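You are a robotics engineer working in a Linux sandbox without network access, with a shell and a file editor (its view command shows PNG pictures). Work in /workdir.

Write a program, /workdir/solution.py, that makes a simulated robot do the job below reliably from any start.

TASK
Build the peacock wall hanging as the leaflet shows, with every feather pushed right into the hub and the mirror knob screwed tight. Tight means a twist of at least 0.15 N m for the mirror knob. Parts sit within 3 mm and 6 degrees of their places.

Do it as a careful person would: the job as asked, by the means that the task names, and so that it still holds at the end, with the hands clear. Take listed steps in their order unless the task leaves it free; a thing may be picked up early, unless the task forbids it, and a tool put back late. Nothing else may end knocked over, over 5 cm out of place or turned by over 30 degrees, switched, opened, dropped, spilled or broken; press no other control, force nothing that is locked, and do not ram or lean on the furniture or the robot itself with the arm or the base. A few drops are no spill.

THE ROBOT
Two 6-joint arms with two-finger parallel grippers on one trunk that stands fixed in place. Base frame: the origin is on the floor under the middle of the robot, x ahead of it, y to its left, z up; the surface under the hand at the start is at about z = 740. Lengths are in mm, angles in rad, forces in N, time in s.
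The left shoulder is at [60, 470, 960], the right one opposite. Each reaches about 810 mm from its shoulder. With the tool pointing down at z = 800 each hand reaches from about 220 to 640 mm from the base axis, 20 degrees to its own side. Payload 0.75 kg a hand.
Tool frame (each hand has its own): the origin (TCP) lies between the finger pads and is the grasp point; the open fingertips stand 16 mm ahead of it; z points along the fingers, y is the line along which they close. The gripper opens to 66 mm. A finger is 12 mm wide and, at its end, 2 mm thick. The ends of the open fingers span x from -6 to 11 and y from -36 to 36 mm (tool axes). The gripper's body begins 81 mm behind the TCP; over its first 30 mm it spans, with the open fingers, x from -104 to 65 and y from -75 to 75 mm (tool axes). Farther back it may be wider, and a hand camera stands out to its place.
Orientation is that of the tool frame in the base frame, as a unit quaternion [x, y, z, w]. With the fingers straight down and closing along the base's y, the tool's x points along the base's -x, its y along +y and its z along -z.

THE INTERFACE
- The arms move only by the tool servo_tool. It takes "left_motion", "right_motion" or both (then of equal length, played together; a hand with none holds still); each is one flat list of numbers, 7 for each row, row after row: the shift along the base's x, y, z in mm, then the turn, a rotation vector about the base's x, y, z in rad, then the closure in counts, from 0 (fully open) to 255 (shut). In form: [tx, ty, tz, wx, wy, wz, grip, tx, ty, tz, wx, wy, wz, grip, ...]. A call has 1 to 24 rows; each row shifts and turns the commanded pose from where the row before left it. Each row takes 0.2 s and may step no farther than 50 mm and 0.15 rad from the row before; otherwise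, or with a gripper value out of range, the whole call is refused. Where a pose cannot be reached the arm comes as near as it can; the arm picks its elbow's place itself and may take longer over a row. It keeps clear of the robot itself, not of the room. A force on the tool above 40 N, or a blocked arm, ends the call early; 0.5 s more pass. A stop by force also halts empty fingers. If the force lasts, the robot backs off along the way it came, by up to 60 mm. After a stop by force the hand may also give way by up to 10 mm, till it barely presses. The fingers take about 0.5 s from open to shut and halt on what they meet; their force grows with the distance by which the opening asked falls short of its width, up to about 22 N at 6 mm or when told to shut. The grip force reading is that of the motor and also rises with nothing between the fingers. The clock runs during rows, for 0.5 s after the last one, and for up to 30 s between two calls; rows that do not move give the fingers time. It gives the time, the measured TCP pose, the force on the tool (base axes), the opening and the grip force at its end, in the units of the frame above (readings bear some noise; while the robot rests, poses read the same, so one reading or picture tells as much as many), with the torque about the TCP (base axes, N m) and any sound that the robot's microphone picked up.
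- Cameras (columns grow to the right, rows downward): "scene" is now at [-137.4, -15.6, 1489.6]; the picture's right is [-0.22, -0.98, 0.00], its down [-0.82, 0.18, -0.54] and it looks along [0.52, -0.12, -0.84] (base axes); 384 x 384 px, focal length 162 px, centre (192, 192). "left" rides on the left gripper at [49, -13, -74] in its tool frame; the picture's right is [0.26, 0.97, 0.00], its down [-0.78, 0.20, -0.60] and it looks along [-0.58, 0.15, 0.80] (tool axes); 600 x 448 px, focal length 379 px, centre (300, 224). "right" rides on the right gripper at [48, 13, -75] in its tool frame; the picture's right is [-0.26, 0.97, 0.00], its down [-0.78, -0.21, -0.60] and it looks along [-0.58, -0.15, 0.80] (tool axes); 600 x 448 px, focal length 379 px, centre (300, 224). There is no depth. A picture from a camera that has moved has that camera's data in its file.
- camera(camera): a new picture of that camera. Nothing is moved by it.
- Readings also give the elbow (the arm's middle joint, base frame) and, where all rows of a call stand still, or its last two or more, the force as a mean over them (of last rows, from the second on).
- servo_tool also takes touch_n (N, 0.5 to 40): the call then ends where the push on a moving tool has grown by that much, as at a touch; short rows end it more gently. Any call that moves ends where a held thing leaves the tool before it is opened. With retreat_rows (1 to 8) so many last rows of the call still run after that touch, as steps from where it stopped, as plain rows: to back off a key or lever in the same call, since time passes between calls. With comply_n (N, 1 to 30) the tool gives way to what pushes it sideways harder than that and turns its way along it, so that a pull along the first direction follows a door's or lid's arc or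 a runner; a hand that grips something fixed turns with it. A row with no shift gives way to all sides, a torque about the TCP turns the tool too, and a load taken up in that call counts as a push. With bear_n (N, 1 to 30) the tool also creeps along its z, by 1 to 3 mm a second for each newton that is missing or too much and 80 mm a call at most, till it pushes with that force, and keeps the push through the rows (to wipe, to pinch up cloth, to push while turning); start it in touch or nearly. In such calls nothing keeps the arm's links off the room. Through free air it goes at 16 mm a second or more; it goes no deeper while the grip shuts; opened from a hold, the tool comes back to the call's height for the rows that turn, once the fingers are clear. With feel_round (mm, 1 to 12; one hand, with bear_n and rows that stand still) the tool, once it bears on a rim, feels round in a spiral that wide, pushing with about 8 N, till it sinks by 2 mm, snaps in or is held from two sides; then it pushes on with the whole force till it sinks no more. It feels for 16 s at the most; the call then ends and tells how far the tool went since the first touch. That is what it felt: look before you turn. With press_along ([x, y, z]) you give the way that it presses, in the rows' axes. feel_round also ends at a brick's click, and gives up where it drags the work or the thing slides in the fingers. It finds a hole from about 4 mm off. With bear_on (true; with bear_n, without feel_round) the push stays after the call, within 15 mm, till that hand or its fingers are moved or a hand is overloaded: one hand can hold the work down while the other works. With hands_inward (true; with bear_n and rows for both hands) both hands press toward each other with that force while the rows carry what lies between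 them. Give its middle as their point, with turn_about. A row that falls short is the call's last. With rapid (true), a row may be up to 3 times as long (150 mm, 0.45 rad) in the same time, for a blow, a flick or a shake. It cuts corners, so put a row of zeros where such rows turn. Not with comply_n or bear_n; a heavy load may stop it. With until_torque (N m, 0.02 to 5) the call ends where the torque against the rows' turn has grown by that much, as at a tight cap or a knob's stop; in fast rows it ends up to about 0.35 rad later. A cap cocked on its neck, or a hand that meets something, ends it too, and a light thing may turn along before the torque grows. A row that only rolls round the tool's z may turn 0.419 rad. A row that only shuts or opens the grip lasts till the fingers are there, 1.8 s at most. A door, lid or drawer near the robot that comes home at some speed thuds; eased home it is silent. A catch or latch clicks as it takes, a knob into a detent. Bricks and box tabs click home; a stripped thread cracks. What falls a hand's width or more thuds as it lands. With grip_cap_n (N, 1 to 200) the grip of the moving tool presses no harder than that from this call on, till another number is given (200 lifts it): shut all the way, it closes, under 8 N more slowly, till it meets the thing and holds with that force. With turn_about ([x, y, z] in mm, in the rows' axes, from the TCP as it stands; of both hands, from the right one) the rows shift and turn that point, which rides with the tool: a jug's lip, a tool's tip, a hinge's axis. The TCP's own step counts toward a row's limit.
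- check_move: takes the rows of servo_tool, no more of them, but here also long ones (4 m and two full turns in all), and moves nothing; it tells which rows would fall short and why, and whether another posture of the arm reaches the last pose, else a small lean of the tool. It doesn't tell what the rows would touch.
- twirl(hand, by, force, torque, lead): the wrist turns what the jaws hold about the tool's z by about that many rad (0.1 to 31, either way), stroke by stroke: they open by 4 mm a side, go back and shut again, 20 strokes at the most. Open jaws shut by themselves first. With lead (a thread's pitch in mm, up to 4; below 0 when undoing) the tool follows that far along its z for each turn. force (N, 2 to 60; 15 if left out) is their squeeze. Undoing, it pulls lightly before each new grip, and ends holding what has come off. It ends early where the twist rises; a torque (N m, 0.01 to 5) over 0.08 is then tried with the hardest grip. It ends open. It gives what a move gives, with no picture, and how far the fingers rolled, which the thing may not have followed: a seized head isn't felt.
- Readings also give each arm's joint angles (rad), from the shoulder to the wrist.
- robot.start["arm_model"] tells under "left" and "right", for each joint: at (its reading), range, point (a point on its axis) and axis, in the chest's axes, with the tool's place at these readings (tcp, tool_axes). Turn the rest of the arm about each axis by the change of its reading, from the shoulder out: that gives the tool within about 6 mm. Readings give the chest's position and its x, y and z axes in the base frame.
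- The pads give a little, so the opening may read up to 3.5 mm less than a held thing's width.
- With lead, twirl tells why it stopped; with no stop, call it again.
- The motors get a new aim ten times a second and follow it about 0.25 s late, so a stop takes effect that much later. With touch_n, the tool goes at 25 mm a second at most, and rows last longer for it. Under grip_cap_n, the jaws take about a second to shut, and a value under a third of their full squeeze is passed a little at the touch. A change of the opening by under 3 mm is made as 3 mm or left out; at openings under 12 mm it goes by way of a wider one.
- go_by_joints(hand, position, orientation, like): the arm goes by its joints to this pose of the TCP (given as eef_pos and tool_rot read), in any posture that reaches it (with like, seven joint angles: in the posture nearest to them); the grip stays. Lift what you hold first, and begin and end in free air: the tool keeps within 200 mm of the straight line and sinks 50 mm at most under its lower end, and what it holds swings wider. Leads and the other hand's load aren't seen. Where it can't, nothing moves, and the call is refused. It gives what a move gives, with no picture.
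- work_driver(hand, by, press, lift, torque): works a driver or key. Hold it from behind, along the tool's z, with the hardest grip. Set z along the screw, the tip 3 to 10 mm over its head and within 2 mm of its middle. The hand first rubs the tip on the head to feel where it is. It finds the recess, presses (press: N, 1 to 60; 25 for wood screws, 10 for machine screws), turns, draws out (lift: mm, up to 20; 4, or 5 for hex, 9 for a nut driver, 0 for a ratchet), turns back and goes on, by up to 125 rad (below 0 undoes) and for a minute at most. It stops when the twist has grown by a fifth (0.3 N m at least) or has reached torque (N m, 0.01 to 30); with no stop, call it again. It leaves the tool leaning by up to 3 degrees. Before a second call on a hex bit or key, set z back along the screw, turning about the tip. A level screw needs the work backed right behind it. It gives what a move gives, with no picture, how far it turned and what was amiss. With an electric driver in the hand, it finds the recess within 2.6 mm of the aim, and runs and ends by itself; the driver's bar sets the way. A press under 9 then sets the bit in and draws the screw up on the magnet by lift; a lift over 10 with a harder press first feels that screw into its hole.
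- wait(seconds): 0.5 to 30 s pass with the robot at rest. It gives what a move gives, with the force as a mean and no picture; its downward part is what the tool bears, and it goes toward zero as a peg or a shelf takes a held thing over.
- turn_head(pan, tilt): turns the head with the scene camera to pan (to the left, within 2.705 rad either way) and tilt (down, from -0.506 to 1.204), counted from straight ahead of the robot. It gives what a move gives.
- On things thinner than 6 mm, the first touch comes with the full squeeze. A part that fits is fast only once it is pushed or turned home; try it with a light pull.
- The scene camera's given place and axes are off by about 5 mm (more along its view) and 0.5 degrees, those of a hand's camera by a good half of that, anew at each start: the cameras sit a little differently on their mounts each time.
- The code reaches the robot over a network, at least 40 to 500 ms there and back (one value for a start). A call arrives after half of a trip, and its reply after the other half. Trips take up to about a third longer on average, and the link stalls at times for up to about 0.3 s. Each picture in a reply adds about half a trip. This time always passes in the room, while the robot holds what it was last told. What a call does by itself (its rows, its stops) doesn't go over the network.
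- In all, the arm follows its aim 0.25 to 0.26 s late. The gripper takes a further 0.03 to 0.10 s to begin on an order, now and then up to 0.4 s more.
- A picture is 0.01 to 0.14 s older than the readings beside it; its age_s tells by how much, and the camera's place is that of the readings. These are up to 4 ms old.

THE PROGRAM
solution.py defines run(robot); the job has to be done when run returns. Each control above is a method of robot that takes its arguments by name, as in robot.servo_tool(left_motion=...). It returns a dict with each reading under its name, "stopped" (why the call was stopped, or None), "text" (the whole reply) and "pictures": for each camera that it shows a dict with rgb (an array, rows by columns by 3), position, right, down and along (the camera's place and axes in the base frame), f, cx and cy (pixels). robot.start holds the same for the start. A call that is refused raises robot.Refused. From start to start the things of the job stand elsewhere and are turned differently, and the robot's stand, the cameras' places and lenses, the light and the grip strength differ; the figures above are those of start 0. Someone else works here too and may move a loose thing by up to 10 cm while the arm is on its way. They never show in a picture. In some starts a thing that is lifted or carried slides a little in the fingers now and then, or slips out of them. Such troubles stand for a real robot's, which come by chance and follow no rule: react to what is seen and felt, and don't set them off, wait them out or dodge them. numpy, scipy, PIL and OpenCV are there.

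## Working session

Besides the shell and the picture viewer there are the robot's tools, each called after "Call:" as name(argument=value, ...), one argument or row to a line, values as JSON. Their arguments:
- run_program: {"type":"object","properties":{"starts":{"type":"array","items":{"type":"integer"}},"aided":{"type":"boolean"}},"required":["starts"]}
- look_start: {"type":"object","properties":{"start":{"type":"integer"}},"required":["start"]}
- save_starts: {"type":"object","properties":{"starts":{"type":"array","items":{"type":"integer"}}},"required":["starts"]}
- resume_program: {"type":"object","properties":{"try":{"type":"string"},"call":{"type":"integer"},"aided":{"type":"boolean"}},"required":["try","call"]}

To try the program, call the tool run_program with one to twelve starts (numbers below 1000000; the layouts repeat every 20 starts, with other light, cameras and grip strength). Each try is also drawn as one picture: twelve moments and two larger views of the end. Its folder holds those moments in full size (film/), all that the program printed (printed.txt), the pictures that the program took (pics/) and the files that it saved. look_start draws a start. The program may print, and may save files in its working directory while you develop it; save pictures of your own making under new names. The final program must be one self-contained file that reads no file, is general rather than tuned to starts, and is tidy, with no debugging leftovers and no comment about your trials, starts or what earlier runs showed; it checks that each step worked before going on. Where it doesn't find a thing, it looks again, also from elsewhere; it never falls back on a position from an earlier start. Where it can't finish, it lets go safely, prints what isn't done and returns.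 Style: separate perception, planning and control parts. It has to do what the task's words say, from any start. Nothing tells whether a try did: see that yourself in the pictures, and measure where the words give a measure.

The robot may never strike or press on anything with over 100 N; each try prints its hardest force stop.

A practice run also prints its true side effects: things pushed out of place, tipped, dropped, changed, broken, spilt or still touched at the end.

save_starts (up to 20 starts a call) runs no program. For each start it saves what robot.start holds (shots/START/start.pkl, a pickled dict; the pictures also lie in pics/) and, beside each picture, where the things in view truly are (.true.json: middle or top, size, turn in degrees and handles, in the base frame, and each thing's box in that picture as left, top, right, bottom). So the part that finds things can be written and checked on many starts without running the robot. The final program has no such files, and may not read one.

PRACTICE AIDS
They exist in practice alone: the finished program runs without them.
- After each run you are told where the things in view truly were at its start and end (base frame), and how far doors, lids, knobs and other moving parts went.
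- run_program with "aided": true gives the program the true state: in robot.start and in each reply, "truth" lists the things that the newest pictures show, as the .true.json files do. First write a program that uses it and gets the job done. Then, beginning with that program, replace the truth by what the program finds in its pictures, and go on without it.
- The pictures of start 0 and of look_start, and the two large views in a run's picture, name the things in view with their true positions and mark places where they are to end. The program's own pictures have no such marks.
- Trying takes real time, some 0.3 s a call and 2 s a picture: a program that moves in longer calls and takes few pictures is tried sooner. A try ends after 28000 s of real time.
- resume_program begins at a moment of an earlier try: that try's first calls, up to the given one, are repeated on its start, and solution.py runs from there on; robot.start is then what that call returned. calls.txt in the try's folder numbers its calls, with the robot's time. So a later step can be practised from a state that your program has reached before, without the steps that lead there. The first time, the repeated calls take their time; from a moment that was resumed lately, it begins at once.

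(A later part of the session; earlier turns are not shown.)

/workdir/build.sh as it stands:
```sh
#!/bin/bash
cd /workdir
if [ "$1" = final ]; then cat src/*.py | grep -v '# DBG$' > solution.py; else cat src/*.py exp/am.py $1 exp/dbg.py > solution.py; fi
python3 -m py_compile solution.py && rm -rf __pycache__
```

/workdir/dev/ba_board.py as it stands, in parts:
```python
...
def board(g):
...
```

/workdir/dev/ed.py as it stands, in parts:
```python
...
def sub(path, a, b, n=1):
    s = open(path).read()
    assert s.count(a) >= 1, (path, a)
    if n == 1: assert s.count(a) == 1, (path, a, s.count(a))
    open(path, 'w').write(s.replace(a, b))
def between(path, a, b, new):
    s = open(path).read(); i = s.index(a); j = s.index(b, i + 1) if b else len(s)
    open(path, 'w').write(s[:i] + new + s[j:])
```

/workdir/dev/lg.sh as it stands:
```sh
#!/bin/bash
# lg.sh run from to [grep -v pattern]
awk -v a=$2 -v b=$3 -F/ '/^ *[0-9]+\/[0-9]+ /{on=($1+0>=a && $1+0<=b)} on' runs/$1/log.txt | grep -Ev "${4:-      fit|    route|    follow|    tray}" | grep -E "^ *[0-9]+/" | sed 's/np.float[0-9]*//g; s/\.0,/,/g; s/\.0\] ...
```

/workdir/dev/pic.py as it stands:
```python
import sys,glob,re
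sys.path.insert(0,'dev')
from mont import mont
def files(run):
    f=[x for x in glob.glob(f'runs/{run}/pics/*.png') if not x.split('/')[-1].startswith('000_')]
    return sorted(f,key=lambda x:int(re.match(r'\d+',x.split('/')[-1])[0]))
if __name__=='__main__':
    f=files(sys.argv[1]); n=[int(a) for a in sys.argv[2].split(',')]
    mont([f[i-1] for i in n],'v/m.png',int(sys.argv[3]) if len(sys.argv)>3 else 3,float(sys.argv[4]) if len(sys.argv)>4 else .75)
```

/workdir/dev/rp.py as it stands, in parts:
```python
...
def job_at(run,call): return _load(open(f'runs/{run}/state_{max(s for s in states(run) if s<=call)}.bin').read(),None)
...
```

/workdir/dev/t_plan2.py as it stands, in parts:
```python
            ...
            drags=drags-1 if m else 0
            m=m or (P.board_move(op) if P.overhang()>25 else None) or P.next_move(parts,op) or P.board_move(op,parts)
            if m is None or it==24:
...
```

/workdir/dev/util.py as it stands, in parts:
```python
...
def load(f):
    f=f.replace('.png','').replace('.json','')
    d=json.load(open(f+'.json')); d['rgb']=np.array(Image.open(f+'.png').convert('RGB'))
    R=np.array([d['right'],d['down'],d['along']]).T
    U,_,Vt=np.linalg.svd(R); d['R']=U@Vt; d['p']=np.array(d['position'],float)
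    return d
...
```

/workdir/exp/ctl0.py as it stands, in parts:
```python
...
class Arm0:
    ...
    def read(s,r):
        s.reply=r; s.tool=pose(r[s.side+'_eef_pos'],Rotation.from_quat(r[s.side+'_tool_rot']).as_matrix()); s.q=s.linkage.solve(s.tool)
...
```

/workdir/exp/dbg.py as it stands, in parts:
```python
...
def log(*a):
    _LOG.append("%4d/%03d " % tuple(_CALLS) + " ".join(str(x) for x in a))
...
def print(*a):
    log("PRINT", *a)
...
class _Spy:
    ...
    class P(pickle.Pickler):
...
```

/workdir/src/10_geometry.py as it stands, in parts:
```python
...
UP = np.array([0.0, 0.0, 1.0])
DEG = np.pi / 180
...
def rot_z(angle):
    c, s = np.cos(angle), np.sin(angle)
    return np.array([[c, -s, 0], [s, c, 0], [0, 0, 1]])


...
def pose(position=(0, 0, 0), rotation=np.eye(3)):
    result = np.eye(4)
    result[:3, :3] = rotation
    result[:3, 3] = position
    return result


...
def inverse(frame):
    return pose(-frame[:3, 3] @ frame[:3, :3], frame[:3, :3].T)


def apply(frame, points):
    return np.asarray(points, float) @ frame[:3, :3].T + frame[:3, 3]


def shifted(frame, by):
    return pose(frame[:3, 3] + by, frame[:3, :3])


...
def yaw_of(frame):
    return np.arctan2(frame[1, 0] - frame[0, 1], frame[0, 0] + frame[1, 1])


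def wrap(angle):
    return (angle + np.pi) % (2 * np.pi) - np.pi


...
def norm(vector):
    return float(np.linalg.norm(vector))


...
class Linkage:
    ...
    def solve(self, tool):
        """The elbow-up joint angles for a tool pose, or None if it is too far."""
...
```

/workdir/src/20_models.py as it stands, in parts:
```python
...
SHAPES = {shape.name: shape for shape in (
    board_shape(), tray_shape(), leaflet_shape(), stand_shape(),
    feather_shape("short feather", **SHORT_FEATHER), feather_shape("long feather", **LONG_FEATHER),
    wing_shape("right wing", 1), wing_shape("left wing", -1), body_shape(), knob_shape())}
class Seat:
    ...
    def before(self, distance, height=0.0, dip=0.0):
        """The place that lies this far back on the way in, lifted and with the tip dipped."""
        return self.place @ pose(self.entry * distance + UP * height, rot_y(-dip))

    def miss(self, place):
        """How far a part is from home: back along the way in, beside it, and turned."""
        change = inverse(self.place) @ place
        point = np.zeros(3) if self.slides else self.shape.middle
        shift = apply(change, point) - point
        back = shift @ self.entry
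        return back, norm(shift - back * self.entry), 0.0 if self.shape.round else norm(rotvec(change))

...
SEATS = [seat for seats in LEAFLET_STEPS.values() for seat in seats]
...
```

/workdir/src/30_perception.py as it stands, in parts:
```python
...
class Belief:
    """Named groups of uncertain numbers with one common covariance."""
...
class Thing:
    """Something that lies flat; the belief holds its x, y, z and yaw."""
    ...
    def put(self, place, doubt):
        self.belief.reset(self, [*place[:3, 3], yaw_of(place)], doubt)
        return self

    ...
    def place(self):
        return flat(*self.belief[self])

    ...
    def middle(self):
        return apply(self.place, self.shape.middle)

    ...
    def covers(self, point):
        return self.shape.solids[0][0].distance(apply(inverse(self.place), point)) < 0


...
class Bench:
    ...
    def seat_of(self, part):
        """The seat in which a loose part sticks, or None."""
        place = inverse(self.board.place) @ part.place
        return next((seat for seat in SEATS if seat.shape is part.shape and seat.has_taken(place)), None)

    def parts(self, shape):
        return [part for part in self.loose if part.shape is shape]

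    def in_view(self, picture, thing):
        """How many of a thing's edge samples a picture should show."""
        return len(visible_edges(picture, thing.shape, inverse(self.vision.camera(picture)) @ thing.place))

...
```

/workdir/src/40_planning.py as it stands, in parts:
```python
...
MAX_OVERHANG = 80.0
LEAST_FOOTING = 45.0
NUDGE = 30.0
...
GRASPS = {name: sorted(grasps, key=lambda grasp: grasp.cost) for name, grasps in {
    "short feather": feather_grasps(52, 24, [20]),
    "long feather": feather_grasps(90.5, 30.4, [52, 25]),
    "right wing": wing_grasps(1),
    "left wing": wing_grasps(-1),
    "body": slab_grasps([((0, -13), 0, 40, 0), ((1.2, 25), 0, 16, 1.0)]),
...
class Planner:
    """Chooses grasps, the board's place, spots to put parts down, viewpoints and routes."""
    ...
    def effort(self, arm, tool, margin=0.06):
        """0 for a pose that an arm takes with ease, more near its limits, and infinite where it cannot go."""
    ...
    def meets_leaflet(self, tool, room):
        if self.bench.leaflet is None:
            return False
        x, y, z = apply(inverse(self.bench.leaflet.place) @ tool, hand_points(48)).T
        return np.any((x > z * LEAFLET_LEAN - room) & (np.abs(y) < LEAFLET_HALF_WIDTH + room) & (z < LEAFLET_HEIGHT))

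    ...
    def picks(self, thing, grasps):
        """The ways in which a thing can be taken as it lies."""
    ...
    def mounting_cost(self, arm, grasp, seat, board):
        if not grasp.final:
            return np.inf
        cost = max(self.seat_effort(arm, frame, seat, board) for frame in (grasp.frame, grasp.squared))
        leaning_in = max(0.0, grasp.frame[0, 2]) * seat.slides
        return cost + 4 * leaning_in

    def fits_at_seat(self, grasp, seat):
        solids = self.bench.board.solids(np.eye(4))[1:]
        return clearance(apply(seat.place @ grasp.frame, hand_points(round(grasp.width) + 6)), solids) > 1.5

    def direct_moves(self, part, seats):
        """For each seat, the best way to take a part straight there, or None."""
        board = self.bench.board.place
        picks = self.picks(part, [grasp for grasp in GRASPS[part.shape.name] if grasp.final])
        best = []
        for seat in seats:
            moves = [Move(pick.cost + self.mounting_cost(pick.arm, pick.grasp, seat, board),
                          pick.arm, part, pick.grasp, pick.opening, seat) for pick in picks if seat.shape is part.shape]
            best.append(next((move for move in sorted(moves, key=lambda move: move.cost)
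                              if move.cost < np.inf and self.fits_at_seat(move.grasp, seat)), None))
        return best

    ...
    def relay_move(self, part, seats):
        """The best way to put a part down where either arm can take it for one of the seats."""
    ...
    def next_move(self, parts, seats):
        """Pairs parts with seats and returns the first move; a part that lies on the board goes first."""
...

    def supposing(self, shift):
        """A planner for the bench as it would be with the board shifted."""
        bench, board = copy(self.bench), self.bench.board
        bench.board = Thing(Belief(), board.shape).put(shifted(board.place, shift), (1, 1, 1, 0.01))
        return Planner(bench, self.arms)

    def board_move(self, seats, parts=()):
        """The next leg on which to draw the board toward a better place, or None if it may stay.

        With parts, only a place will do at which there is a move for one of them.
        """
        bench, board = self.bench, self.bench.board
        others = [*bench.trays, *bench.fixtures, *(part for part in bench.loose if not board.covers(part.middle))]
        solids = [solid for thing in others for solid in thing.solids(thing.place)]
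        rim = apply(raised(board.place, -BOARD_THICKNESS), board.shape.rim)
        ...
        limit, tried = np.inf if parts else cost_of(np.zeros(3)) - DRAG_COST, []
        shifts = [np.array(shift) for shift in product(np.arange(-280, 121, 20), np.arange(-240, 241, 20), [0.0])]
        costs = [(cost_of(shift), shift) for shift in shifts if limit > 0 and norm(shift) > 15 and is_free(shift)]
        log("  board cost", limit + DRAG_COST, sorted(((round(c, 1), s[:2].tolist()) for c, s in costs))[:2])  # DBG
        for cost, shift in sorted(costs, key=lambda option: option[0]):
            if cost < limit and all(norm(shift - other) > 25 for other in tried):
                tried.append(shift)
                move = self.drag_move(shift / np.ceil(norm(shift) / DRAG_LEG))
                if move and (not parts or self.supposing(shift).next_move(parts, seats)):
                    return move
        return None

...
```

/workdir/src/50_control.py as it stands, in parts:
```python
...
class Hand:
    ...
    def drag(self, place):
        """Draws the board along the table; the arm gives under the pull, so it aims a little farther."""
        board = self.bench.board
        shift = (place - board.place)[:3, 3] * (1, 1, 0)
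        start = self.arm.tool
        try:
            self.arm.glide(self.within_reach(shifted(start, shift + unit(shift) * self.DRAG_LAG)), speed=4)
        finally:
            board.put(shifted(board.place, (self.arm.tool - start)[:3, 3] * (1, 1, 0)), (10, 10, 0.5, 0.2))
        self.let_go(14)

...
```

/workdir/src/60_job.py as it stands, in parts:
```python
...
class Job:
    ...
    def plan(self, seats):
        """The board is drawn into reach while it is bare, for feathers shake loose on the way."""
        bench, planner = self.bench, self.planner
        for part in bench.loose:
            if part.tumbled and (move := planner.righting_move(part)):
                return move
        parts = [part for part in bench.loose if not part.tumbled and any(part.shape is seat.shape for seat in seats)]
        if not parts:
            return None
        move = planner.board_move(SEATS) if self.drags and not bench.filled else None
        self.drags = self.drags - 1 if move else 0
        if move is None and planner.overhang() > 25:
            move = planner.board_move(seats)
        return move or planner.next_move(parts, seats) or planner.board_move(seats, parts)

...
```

```bash
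cd /workdir && cat > /tmp/k.py <<'E'
import os
exec(open('dev/rp.py').read())
for run in sorted(os.listdir('runs')):
    if not run.startswith(('043',)): continue
    T,S=pickle.load(open(f'runs/{run}/truth.pkl','rb'))
    j=job_at(run,10000); f=j.bench.front
    xs=[(apply(s['board'],np.array([0,27.,0]))[0]-f,n,len(s['filled'])) for n,s in S.items() if s['board'] is not None and n>12]
    first=[x for x in xs if x[2]>=1][0]
    tl=[(n,t['tilt']) for n in T for t in T[n] if t['name']=='peacock board' and t.get('tilt')]
    print(run,'front %.0f'%f,'yaw %.0f'%(yaw_of(j.bench.board.place)/DEG),'com margin: start %.0f at first %.0f min %.0f'%(xs[0][0],first[0],min(xs)[0]),'tilt',tl)
# systematic errors
E={i:[] for i in range(13)}
for run in sorted(os.listdir('runs')):
    if not run.startswith(('040','041','043')) or run in('040_start50','040_start52','041_start65'): continue
    T,S=pickle.load(open(f'runs/{run}/truth.pkl','rb'))
    n=max(sorted(T)[-3:],key=lambda n:(len(T[n]),n)); b=[t for t in T[n] if t['name']=='peacock board'][0]
    R=rot_z(b['yaw']*DEG); B=pose(np.array(b['centre'])*(1,1,0)-R@np.r_[SHAPES['board'].middle[:2],0]+750*UP,R)
    for t in T[n]:
        key={'peacock wing':'wing','peacock body':'body','mirror knob':'knob'}.get(t['name'],t['name'])
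        c=[(norm(apply(B@s.place,s.shape.centre)-t['centre']),i) for i,s in enumerate(SEATS) if key in s.shape.name]
        if c:
            i=min(c)[1]; s=SEATS[i]; E[i].append(np.r_[apply(inverse(B@s.place),np.array(t['centre']))-s.shape.centre, 0 if s.shape.round else wrap(t['yaw']*DEG-yaw_of(B@s.place))/DEG])
for i in E:
    e=np.array(E[i]); print(i,SEATS[i].shape.name,len(e),'mean',e.mean(0).round(1),'sd',e.std(0).round(1),'max',np.linalg.norm(e[:,:3],axis=1).max().round(1),abs(e[:,3]).max().round(1))
E
python3 /tmp/k.py; dev/lg.sh 043_start55 378 392 'fit |tray |route|carry' 170; grep "dragged\|board cost" runs/043_start55/log.txt | cut -c1-150
```

```text
043_start55 front 291 yaw -89 com margin: start 146 at first 39 min 23 tilt [(123, 5), (124, 5)]
043_start58 front 294 yaw -92 com margin: start 165 at first 48 min 41 tilt []
043_start80 front 217 yaw 8 com margin: start 198 at first 155 min 149 tilt []
043_start81 front 211 yaw -177 com margin: start 210 at first 169 min 161 tilt []
043_start82 front 210 yaw -16 com margin: start 198 at first 167 min 165 tilt []
043_start83 front 290 yaw 1 com margin: start 190 at first 86 min 82 tilt []
043_start84 front 242 yaw -27 com margin: start 176 at first 138 min 130 tilt []
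043_start91 front 230 yaw -94 com margin: start 216 at first 88 min 71 tilt []
043_start94 front 216 yaw 26 com margin: start 168 at first 146 min 134 tilt []
043_start95 front 293 yaw -93 com margin: start 145 at first 47 min 38 tilt []
043_start97 front 240 yaw -89 com margin: start 161 at first 79 min 68 tilt []
043_start98 front 293 yaw -90 com margin: start 165 at first 54 min 48 tilt []
0 short feather 33 mean [0.  0.6 0.  0.8] sd [0.6 0.8 0.  1.5] max 2.1 3.0
1 short feather 33 mean [0.4 0.5 0.  0.6] sd [0.7 0.5 0.  1. ] max 2.4 2.0
2 short feather 33 mean [0.3 0.  0.  0.2] sd [0.4 0.6 0.  1.1] max 2.0 3.0
3 short feather 33 mean [ 0.2 -0.2  0.  -0.1] sd [0.5 0.7 0.  1.2] max 1.7 3.0
4 long feather 33 mean [0.  0.7 0.  0.4] sd [0.6 1.  0.  1. ] max 2.8 3.0
5 long feather 33 mean [0.1 0.3 0.  0.2] sd [0.6 0.8 0.  0.9] max 2.5 3.0
6 long feather 33 mean [0.4 0.2 0.  0.1] sd [0.5 0.6 0.  0.6] max 1.8 2.0
7 long feather 33 mean [ 0.4 -0.5  0.  -0.4] sd [0.6 0.7 0.  0.8] max 2.0 2.0
8 long feather 33 mean [ 0.2 -0.4  0.  -0.3] sd [0.5 0.9 0.  1. ] max 2.3 3.0
9 right wing 33 mean [-0.4  0.3  0.4  0.1] sd [0.5 0.5 0.  0.5] max 1.6 1.0
10 left wing 33 mean [0.2 0.2 0.4 0. ] sd [0.5 0.5 0.  0.5] max 1.4 2.0
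11 body 33 mean [ 0.   0.2  0.3 -0.1] sd [0.5 0.5 0.2 0.5] max 1.8 1.0
12 knob 33 mean [0.1 0.3 0.3 0. ] sd [0.5 0.5 0.3 0. ] max 1.5 0.0
 379/120 in hand 54 89 [-2.7 6.0 -2.2 | -0.6 -1.4 -11.9] 41.7
 379/120 follow board 119 157
 379/120 sight [-5.4 -2.7 11.8 | -2.0 2.0 11.7] board moved [-0.0 0.3 -0.0 | 0.0 0.0 -0]
 380/120 feel 1.3 [-0.8 2.4 11.5 | 0.0 0.1 0.1]
 381/120 feel 1.6 [-0.6 2.6 10.7 | 0.7 0.9 0.1]
 382/120 feel 2.0 [-0.9 2.0 10.2 | 0.0 0.2 0.1]
 383/120 feel 2.3 [-0.3 0.0 9.8 | 0.3 0.9 0.1]
 384/120 feel 2.7 [-1.1 -0.7 4.6 | -0.4 0.1 0.1]
 385/121 in hand 57 90 [0.5 -0.0 -0.4 | 0.0 1.2 -0.3] 41.8
 385/121 follow board 105 139
 385/121 sight [-0.4 -1.2 5.2 | -1.0 -0.9 0.3] board moved [0.2 0.3 -0.0 | 0.0 0.0 0.1]
 387/122 in hand 52 90 [-0.1 0.1 -0.2 | 0.2 -0.1 -0.1] 41.7
 387/122 follow board 103 135
 387/122 sight [-0.6 -1.4 2.5 | -0.3 0.1 0.4] board moved [0.3 -0.1 -0.0 | 0.0 0.0 0]
 387/122 RETRY press right wing
 389/123 in hand 49 90 [0.2 0.1 -0.5 | 0.1 -1.0 -0.1] 41.7
 389/123 follow board 50 131
 390/124 in hand 48 93 [0.2 0.1 -1.4 | 0.4 -1.2 0.1] 41.7
 390/124 follow board 48 131
 390/124 PRINT Setback: the board does not show
  33/014   board cost 58.699200333263825 [(np.float64(18.9), [-100.0, -40.0]), (np.float64(19.6), [-80.0, -40.0])]
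  47/017   dragged [353.5 48.8 751.5 | -0.0 -0.0 -90.2]
  47/017   board cost 22.185741263177505 [(np.float64(18.5), [-40.0, -20.0]), (np.float64(19.4), [-40.0, 20.0])]
  60/020   dragged [304.3 25.8 751.4 | 0.0 0.0 -89.8]
  60/020   board cost 19.790701760207416 [(np.float64(19.3), [20.0, 0.0]), (np.float64(19.3), [20.0, 40.0])]
```

```bash
cd /workdir && cat > /tmp/k.py <<'E'
import os,re,numpy as np
for run in sorted(os.listdir('runs')):
    if not run.startswith(('040','041','043')): continue
    L=open(f'runs/{run}/log.txt').read().split('\n'); out=[]; m=None
    for l in L:
        if 'MOVE' in l and ' board [' in l:
            v=re.findall(r'\[([-\d.]+) ([-\d.]+) ',l); m=np.array(v[0],float),np.array(v[-1],float),l.split()[2][0]
        if 'dragged' in l and m:
            g=np.array(re.findall(r'\[([-\d.]+) ([-\d.]+) ',l)[0],float); u=(m[1]-m[0])/np.linalg.norm(m[1]-m[0])
            out.append('%s%+.0f'%(m[2],(g-m[1])@u))
    print(run[4:],' '.join(out),end=' | ')
E
python3 /tmp/k.py
```

```text
start41 r+5 r-0 | start42 l+4 l+0 l+2 | start44 r+3 r-1 | start46 l-0 l+1 l-4 | start47 l+2 l-7 r-1 r+7 | start48 l+0 l+2 | start49 l+2 | start50 r-4 r+2 l+4 | start52 l-7 r+3 r+1 l+3 r-1 l+2 r+8 r+7 | start53 r+2 | start56 l-3 l+3 l+3 l+1 l+1 l+1 | start59 r-3 r-0 r+0 r+1 r+6 r+5 r+5 r+4 | start50 l-5 l+6 l-6 | start52 l-7 r-3 r+7 r+2 r-2 | start60 r-0 r-6 r-0 | start63 r+3 r+8 | start65 l-3 l-2 l-4 l+7 | start66 l-1 l+7 l+3 l+1 | start67 l+2 l-7 r+6 | start71 l-3 l-2 l+3 l-1 | start75 l-1 l-0 l+3 | start76 l-1 l+8 l-2 l+4 | start78 l+2 l+3 l+5 | start79 r-3 r+7 r+4 r+1 r-1 r-3 r+0 r+2 | start55 l+7 l+10 | start58 l+2 l+4 l+4 | start80 r+0 r-2 | start81 r+4 | start82 l-5 l-3 | start83 r+3 r+0 r+0 l+4 | start84 r+6 r+1 r-5 | start91 l+1 l-1 l-2 | start94 r-1 r-5 l+2 |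 start95 l+7 l-0 | start97 l-1 l+2 | start98 l+1 l+3 l-0 | 
```

```bash
cd /workdir && sed -i 's/^LEAST_FOOTING = 45.0/LEAST_FOOTING = 55.0/' src/40_planning.py && sed -i 's/planner.overhang() > 25/planner.overhang() > 22/' src/60_job.py && sed -i 's/P.overhang()>25/P.overhang()>22/' dev/t_plan2.py && (python3 dev/t_plan2.py "[15,35,55,75,95,115,135,155,11,17]" > /tmp/a.txt &  python3 dev/t_plan2.py "[18,38,58,78,98,118,138,158,51,37]" > /tmp/b.txt; wait); cat /tmp/a.txt /tmp/b.txt; (python3 dev/t_plan2.py "range(240,260)" > /tmp/a.txt &  python3 dev/t_plan2.py "range(260,280)" > /tmp/b.txt; wait); cat /tmp/a.txt /tmp/b.txt | grep -c . ; grep -h -B1 "STUCK\|LOOP" /tmp/a.txt /tmp/b.txt
```

```text
15 Dl[-40,-20] Dl[-40,-40] r0 r0 r3 Rr l0 | l0 l0 l3 Rl r2 Rl r0 | r0 r0 | r0 | r0 | K F4+22 r0 | F1+3 r1 | oh-6 18s
35 Dl[-40,-20] Dl[-40,-20] r0 r1 Rr l0 Rr l1 | l0 l0 l1 l5 Rl r0 | r0 r0 | r0 | r0 | K F3+3 l0 | F5+22 r0 | oh-9 20s
55 Dl[-40,-20] Dl[-20,-20] r0 r1 Rr l0 Rr l0 | l0 l0 l3 Rl r0 Rl r0 | r0 r0 | r0 | r0 | K F7+8 l0 | F8+3 l0 | oh-9 22s
75 Dl[-40,-20] Dl[-40,-20] r0 r0 Rr l0 Rr l1 | l0 l0 l1 l3 Rl r0 | r0 r0 | r0 | r0 | K F2+3 l1 | F8+8 l0 | oh6 17s
95 Dl[-40,-20] Dl[-40,-20] r0 r1 Rr l0 Rr l1 | l0 l0 l1 l3 Rl r0 | r0 r0 | r0 | r0 | K F8+8 l0 | F8+8 l0 | oh-7 17s
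115 Dl[-40,-20] Dl[-40,-20] r0 r0 Rr l1 Rr l0 | l0 l0 l3 Rl r0 Rl r0 | r0 r0 | r0 | r0 | K F5+22 r0 | F3+8 l0 | oh9 16s
135 Dl[-40,-20] Dl[-40,-20] r0 r3 Rr l0 Rr l0 | l0 l0 l1 l3 Rl r0 | r0 r0 | r0 | r0 | K F6+3 l0 | F1+3 l1 | oh3 15s
155 Dl[-40,10] Dl[-40,0] r0 Rr l0 Rr l0 Rr l0 | l0 l0 l0 l1 Rl r0 | r0 r1 | r0 | r0 | K F3+3 l0 | F5+3 r0 | oh4 14s
11 Dl[-47,7] Dl[-40,10] Dl[-40,20] r0 r1 Rr l0 Rr l0 | l0 l0 l0 l1 l1 | r0 r0 | r0 | r0 | K F4+3 r0 | F8+3 l0 | oh-24 14s
17 Dl[-40,-10] Dl[-40,-20] r0 r0 Rr l0 Rr l0 | l0 l0 l0 l1 Rl r0 | r1 r1 | r0 | r0 | K F0+3 r0 | F5+8 r0 | oh-8 13s
18 Dr[-50,20] Dl[-30,10] r0 r1 Rr l0 Rr l0 | l0 l0 l3 Rl r0 Rl r0 | r0 r0 | r0 | r0 | K F8+8 l0 | F2+22 l1 | oh-23 17s
38 Dr[-50,20] Dl[-30,10] Dl[-20,-20] r0 r0 r3 Rr l0 | l0 l0 l1 Rl r0 Rl r0 | r0 r0 | r0 | r0 | K F3+22 l0 | F3+3 l1 | oh8 14s
58 Dr[-50,20] Dl[-30,10] r0 r1 Rr l0 Rr l1 | l0 l0 l3 Rl r0 Rl r0 | r0 r0 | r1 | r0 | K F7+22 l0 | F3+8 l0 | oh-31 17s
78 Dr[-50,20] Dl[-40,20] r0 r1 Rr l0 Rr l0 | l0 l0 l1 l3 Rl r0 | r0 r0 | r0 | r0 | K F3+8 l0 | F8+3 l0 | oh-8 14s
98 Dr[-50,20] Dl[-40,20] r0 r2 Rr l0 Rr l0 | l0 l0 l1 l3 Rl r0 | r0 r1 | r0 | r0 | K F1+8 r1 | F0+22 r0 | oh-28 13s
118 Dr[-50,20] Dl[-40,20] r0 r1 Rr l0 Rr l0 | l0 l0 l1 l3 Rl r0 | r0 r1 | r0 | r0 | K F5+22 r0 | F0+3 r0 | oh-2 14s
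138 Dr[-50,20] Dl[-30,10] r0 r1 Rr l0 Rr l0 | l0 l0 l3 Rl r0 Rl r0 | r0 r0 | r0 | r0 | K F2+22 l1 | F5+8 r0 | oh-4 17s
158 Dr[-50,20] Dl[-30,10] r0 r2 Rr l0 Rr l0 | l0 l0 l3 l3 Rl r0 | r0 r1 | r0 | r0 | K F0+3 r0 | F6+22 l3 | oh-21 13s
51 Dl[-47,7] Dl[-40,10] Dl[-40,0] r0 r0 Rr l1 Rr l1 | l0 l0 l0 l1 l1 | r0 r0 | r0 | r0 | K F3+8 l0 | F3+3 l0 | oh-18 12s
37 Dl[-60,0] r0 l2 Rr l0 Rr l0 | l0 l0 l0 l1 Rl r0 | r0 r1 | r0 | r0 | K F8+3 l0 | F1+3 l1 | oh-28 11s
42
  board [385. -58. 750.] -3 leaflet [676. -36. 740.] front 298 [4] [(array([700., 215., 750.]), 169, 0)] 7.145858351080452
259 Dr[-40,7] Dr[-30,-40] Dr[-20,30] Dr[-20,20] r1 r3 r4 r4 | l0 l0 l0 l5 STUCK | r0 Nr r0 | r0 | r0 | K F3+8 l0 | F6+8 l0 | oh-18 25s
--
  board [315.  37. 750.] -89 leaflet [727.  37. 740.] front 289 [1] [(array([396.,  10., 760.]), -19, 134)] 1.1390371551121659
278 Dr[-50,20] Dl[-30,10] Dl[-20,0] r0 r0 Rr l0 Rr l0 | l0 l0 l1 l4 Rl r0 | r0 r0 | r0 | r0 | K F1+22 STUCK | F2+22 l1 | oh5 49s
```

```bash
cd /workdir && cat > /tmp/dbg1.py <<'E'
part=parts[0]; seat=op[0]; bd=B.board.place
print('seat_of',B.seat_of(part) and SEATS.index(B.seat_of(part)), seat.miss(inverse(bd)@part.place), seat.gates)
pk=P.picks(part,GRASPS[part.shape.name])
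import collections
print(collections.Counter((m.arm.side,m.grasp.final,round(m.grasp.width),P.fits_at_seat(m.grasp,seat),P.effort(m.arm,bd@seat.before(-1)@m.grasp.frame)<np.inf) for m in pk))
print(collections.Counter((a.side,P.mounting_cost(a,g,seat,bd)<np.inf,P.fits_at_seat(g,seat)) for a in arms for g in GRASPS[part.shape.name] if g.final))
print(P.relay_move(part,[seat]))
E
python3 dev/t_plan2.py "[278]" v | grep -v "board cost\|survey" | cut -c1-600;  cat > /tmp/dbg1.py <<'E'
part=parts[0]
print([ (t.place[:3,3].round(), round(yaw_of(t.place)/DEG)) for t in B.trays])
import collections
for a in arms:
    print(a.side, collections.Counter((round(g.width), a.linkage.solve(part.place@g.frame) is not None, P.meets_leaflet(part.place@g.frame,27), P.effort(a,part.place@g.frame)<np.inf) for g in GRASPS[part.shape.name]))
E
python3 dev/t_plan2.py "[259]" v | grep -v "board cost\|survey" | cut -c1-600; rm /tmp/dbg1.py
```

```text
  board [315.  37. 750.] -89 leaflet [727.  37. 740.] front 289 [1] [(array([396.,  10., 760.]), -19, 134)] 1.1390371551121659
  board [385. -58. 750.] -3 leaflet [676. -36. 740.] front 298 [4] [(array([700., 215., 750.]), 169, 0)] 7.145858351080452Traceback (most recent call last):
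  File "/workdir/dev/t_plan2.py", line 53, in <module>
    if VERB and os.path.exists('/tmp/dbg1.py'): exec(open('/tmp/dbg1.py').read())
                ^^
NameError: name 'os' is not defined. Did you mean: 's'? Or did you forget to import 'os'?
Traceback (most recent call last):
  File "/workdir/dev/t_plan2.py", line 53, in <module>
    if VERB and os.path.exists('/tmp/dbg1.py'): exec(open('/tmp/dbg1.py').read())
                ^^
NameError: name 'os' is not defined. Did you mean: 's'? Or did you forget to import 'os'?
```

```bash
cd /workdir && sed -i '1i import os' dev/t_plan2.py && cat > /tmp/dbg1.py <<'E'
part=parts[0]; seat=op[0]; bd=B.board.place
print('seat_of',B.seat_of(part) and SEATS.index(B.seat_of(part)), seat.miss(inverse(bd)@part.place), seat.gates)
pk=P.picks(part,GRASPS[part.shape.name])
import collections
print(collections.Counter((m.arm.side,m.grasp.final,round(m.grasp.width),bool(P.fits_at_seat(m.grasp,seat)),bool(P.effort(m.arm,bd@seat.before(-1)@m.grasp.frame)<np.inf)) for m in pk))
print(collections.Counter((a.side,bool(P.mounting_cost(a,g,seat,bd)<np.inf),bool(P.fits_at_seat(g,seat))) for a in arms for g in GRASPS[part.shape.name] if g.final))
print(P.relay_move(part,[seat]))
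E
python3 dev/t_plan2.py "[278]" v | grep -v "board cost\|survey" | cut -c1-600;  cat > /tmp/dbg1.py <<'E'
part=parts[0]
print([ (t.place[:3,3].round(), round(yaw_of(t.place)/DEG)) for t in B.trays])
import collections
for a in arms:
    print(a.side, collections.Counter((round(g.width), a.linkage.solve(part.place@g.frame) is not None, bool(P.meets_leaflet(part.place@g.frame,27)), bool(P.effort(a,part.place@g.frame)<np.inf)) for g in GRASPS[part.shape.name]))
E
python3 dev/t_plan2.py "[259]" v | grep -v "board cost\|survey" | cut -c1-600; rm /tmp/dbg1.py
```

```text
  board [315.  37. 750.] -89 leaflet [727.  37. 740.] front 289 [1] [(array([396.,  10., 760.]), -19, 134)] 1.1390371551121659
seat_of None (np.float64(22.00000000000001), 3.821712841425965e-15, 0.0) [19.700000000000003]
Counter({('left', False, 24, False, True): 42, ('right', False, 24, False, True): 29, ('right', False, 24, True, True): 18, ('right', False, 7, False, True): 15, ('left', False, 24, True, True): 12, ('left', True, 24, False, True): 8, ('right', True, 24, False, True): 8, ('left', True, 24, True, True): 1, ('right', True, 24, True, True): 1})
Counter({('left', False, True): 7, ('right', False, True): 7, ('left', True, False): 6, ('right', True, False): 6, ('left', False, False): 2, ('right', False, False): 2})
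None
278 Dr[-50,20] Dl[-30,10] Dl[-20,0] r0 r0 Rr l0 Rr l0 | l0 l0 l1 l4 Rl r0 | r0 r0 | r0 | r0 | K F1+22 STUCK | F2+22 l1 | oh5 53s
  board [385. -58. 750.] -3 leaflet [676. -36. 740.] front 298 [4] [(array([700., 215., 750.]), 169, 0)] 7.145858351080452
[(array([483., 318., 740.]), 3), (array([ 485., -359.,  740.]), 3)]
left Counter({(7, False, True, False): 153, (30, False, True, False): 90, (30, True, True, False): 36, (7, True, True, False): 27})
right Counter({(7, False, True, False): 180, (30, False, True, False): 126})
259 Dr[-40,7] Dr[-30,-40] Dr[-20,30] Dr[-20,20] r1 r3 r4 r4 | l0 l0 l0 l5 STUCK | r0 Nr r0 | r0 | r0 | K F3+8 l0 | F6+8 l0 | oh-18 25s
```

```bash
cd /workdir && cat > /tmp/e.py <<'E'
exec(open('dev/ed.py').read())
between(L,'''    def supposing(self, shift):''','''    def board_move(self''','''    def would_help(self, shift, parts, seats):
        """Whether there would be a move for one of the parts with the board shifted."""
        bench = copy(self.bench)
        moved = {thing: Thing(Belief(), thing.shape).put(shifted(thing.place, shift), (1, 1, 1, 0.01))
                 for thing in bench.board_and_riders()}
        bench.board, bench.loose = moved[bench.board], [moved.get(part, part) for part in bench.loose]
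        return Planner(bench, self.arms).next_move([moved.get(part, part) for part in parts], seats) is not None

''')
sub(L,'''self.supposing(shift).next_move(parts, seats)''','''self.would_help(shift, parts, seats)''')
sub(P,'''    def in_view(self, picture, thing):''','''    def board_and_riders(self):
        """The board and the loose parts that lie flat on it."""
        return [self.board, *(part for part in self.loose if not part.tumbled and self.board.covers(part.middle))]

    def in_view(self, picture, thing):''')
sub(C,'''        board = self.bench.board
        shift = (place - board.place)[:3, 3] * (1, 1, 0)
        start = self.arm.tool
''','''        shift, start = (place - self.bench.board.place)[:3, 3] * (1, 1, 0), self.arm.tool
''')
sub(C,'''            board.put(shifted(board.place, (self.arm.tool - start)[:3, 3] * (1, 1, 0)), (10, 10, 0.5, 0.2))
''','''            for thing in self.bench.board_and_riders():
                thing.put(shifted(thing.place, (self.arm.tool - start)[:3, 3] * (1, 1, 0)), (10, 10, 0.5, 0.2))
''')
E
cat dev/ed.py; python3 /tmp/e.py; grep -n "def would_help" -A12 src/40_planning.py; python3 dev/t_plan2.py "[278]"; (python3 dev/t_plan2.py "[295+20*i for i in range(14)]" > /tmp/a.txt &  python3 dev/t_plan2.py "[298+20*i for i in range(14)]" > /tmp/b.txt; wait); cat /tmp/a.txt /tmp/b.txt | grep -c . ; grep -h -B1 "STUCK\|LOOP" /tmp/a.txt /tmp/b.txt
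```

```text
import re
G,M,P,L,C,J = ['src/%s.py' % n for n in ('10_geometry','20_models','30_perception','40_planning','50_control','60_job')]
def sub(path, a, b, n=1):
    s = open(path).read()
    assert s.count(a) >= 1, (path, a)
    if n == 1: assert s.count(a) == 1, (path, a, s.count(a))
    open(path, 'w').write(s.replace(a, b))
def between(path, a, b, new):
    s = open(path).read(); i = s.index(a); j = s.index(b, i + 1) if b else len(s)
    open(path, 'w').write(s[:i] + new + s[j:])
472:    def would_help(self, shift, parts, seats):
473-        """Whether there would be a move for one of the parts with the board shifted."""
474-        bench = copy(self.bench)
475-        moved = {thing: Thing(Belief(), thing.shape).put(shifted(thing.place, shift), (1, 1, 1, 0.01))
476-                 for thing in bench.board_and_riders()}
477-        bench.board, bench.loose = moved[bench.board], [moved.get(part, part) for part in bench.loose]
478-        return Planner(bench, self.arms).next_move([moved.get(part, part) for part in parts], seats) is not None
479-
480-    def board_move(self, seats, parts=()):
481-        """The next leg on which to draw the board toward a better place, or None if it may stay.
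482-
483-        With parts, only a place will do at which there is a move for one of them.
484-        """
278 Dr[-50,20] Dl[-30,10] Dl[-20,0] r0 r0 Rr l0 Rr l0 | l0 l0 l1 l4 Rl r0 | r0 r0 | r0 | r0 | K F1+22 Dl[20,-40] r1 | F1+8 r1 | oh-16 24s
29
  board [330.  37. 750.] -96 leaflet [727.  37. 740.] front 289 [5] [(array([744., 319., 750.]), -104, 0)] 3.1915989406183125
378 Dr[-50,20] Dl[-40,20] r0 r1 Rr l0 Rr l0 | l0 l0 l2 l3 Nl STUCK | r0 r0 | r0 | r0 | K F1+8 r1 | F6+8 l0 | oh2 14s
```

```bash
cd /workdir && ./build.sh final && wc solution.py && awk 'length>120{print FILENAME": "FNR": "length}' solution.py; grep -n "log(\|DBG\|_FOUND\|_CALLS\|desc(\|truth\|open(\|aimed\|sounds" solution.py; grep -n "#" solution.py | grep -v "# ====" ; python3 - <<'E'
import ast,builtins,collections,re
src=open('solution.py').read(); t=ast.parse(src)
names=collections.Counter(re.findall(r'[A-Za-z_]\w*',src))
for n in ast.walk(t):
    if isinstance(n,(ast.FunctionDef,ast.ClassDef)) and names[n.name]<2 and not n.name.startswith('__'): print('unused',n.name)
    if isinstance(n,ast.Name) and isinstance(n.ctx,ast.Store) and names[n.id]<2: print('unused name',n.id,n.lineno)
    if isinstance(n,ast.Attribute) and isinstance(n.ctx,ast.Store) and names[n.attr]<2: print('unused attr',n.attr,n.lineno)
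    if isinstance(n,ast.FunctionDef):
        st={x.id for x in ast.walk(n) if isinstance(x,ast.Name) and isinstance(x.ctx,ast.Store)}|{a.arg for a in n.args.args}
        ld={x.id for x in ast.walk(n) if isinstance(x,ast.Name) and isinstance(x.ctx,ast.Load)}
        u=[x for x in st-ld if not x.startswith('_') and x!='self']
        if u: print('unused local',n.name,u)
defined=set(dir(builtins))|{x.id for x in ast.walk(t) if isinstance(x,ast.Name) and isinstance(x.ctx,ast.Store)}|{x.name for x in ast.walk(t) if isinstance(x,(ast.FunctionDef,ast.ClassDef))}|{x.arg for x in ast.walk(t) if isinstance(x,ast.arg)}|{(a.asname or a.name) for x in ast.walk(t) if isinstance(x,(ast.Import,ast.ImportFrom)) for a in x.names}|{x.name for x in ast.walk(t) if isinstance(x,ast.ExceptHandler)}
print('undefined',{x.id for x in ast.walk(t) if isinstance(x,ast.Name)}-defined)
E
sed -n 1,40p solution.py
```

```text
  2753  15754 136738 solution.py
311:        edges["contrast"] = np.log(np.add(COLOURS[right], 12.0) / np.add(COLOURS[left], 12.0))
665:                        for values in (profile, np.log(profile + 12)))
752:    logs = np.log(np.asarray(rgb, np.float32) + 12)
955:        logs = np.log(self.view.rgb[np.abs(self.y[:, 0]) < 620] + 12.0)
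18:# Geometry
192:# Models of the things
606:# Perception
1331:# Planning
1923:# Control
2415:# The job
unused run
undefined set()
"""Builds the peacock wall hanging: nine feathers, two wings, the body and the mirror knob.

Parts of this file: geometry, models of the things, perception, planning, control, the job.
Lengths are in mm, angles in rad, forces in N. A pose is a 4 x 4 matrix.
"""
from collections import Counter
from copy import copy
from functools import cache, cached_property
from itertools import islice, product

import cv2
import numpy as np
from scipy import fft
from scipy.optimize import linear_sum_assignment
from scipy.spatial.transform import Rotation

# ======================================================================================
# Geometry
# ======================================================================================

UP = np.array([0.0, 0.0, 1.0])
DEG = np.pi / 180


def rot(vector):
    return cv2.Rodrigues(np.asarray(vector, float))[0]


def rot_x(angle):
    c, s = np.cos(angle), np.sin(angle)
    return np.array([[1, 0, 0], [0, c, -s], [0, s, c]])


def rot_y(angle):
    c, s = np.cos(angle), np.sin(angle)
    return np.array([[c, 0, s], [0, 1, 0], [-s, 0, c]])


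def rot_z(angle):
    c, s = np.cos(angle), np.sin(angle)
```

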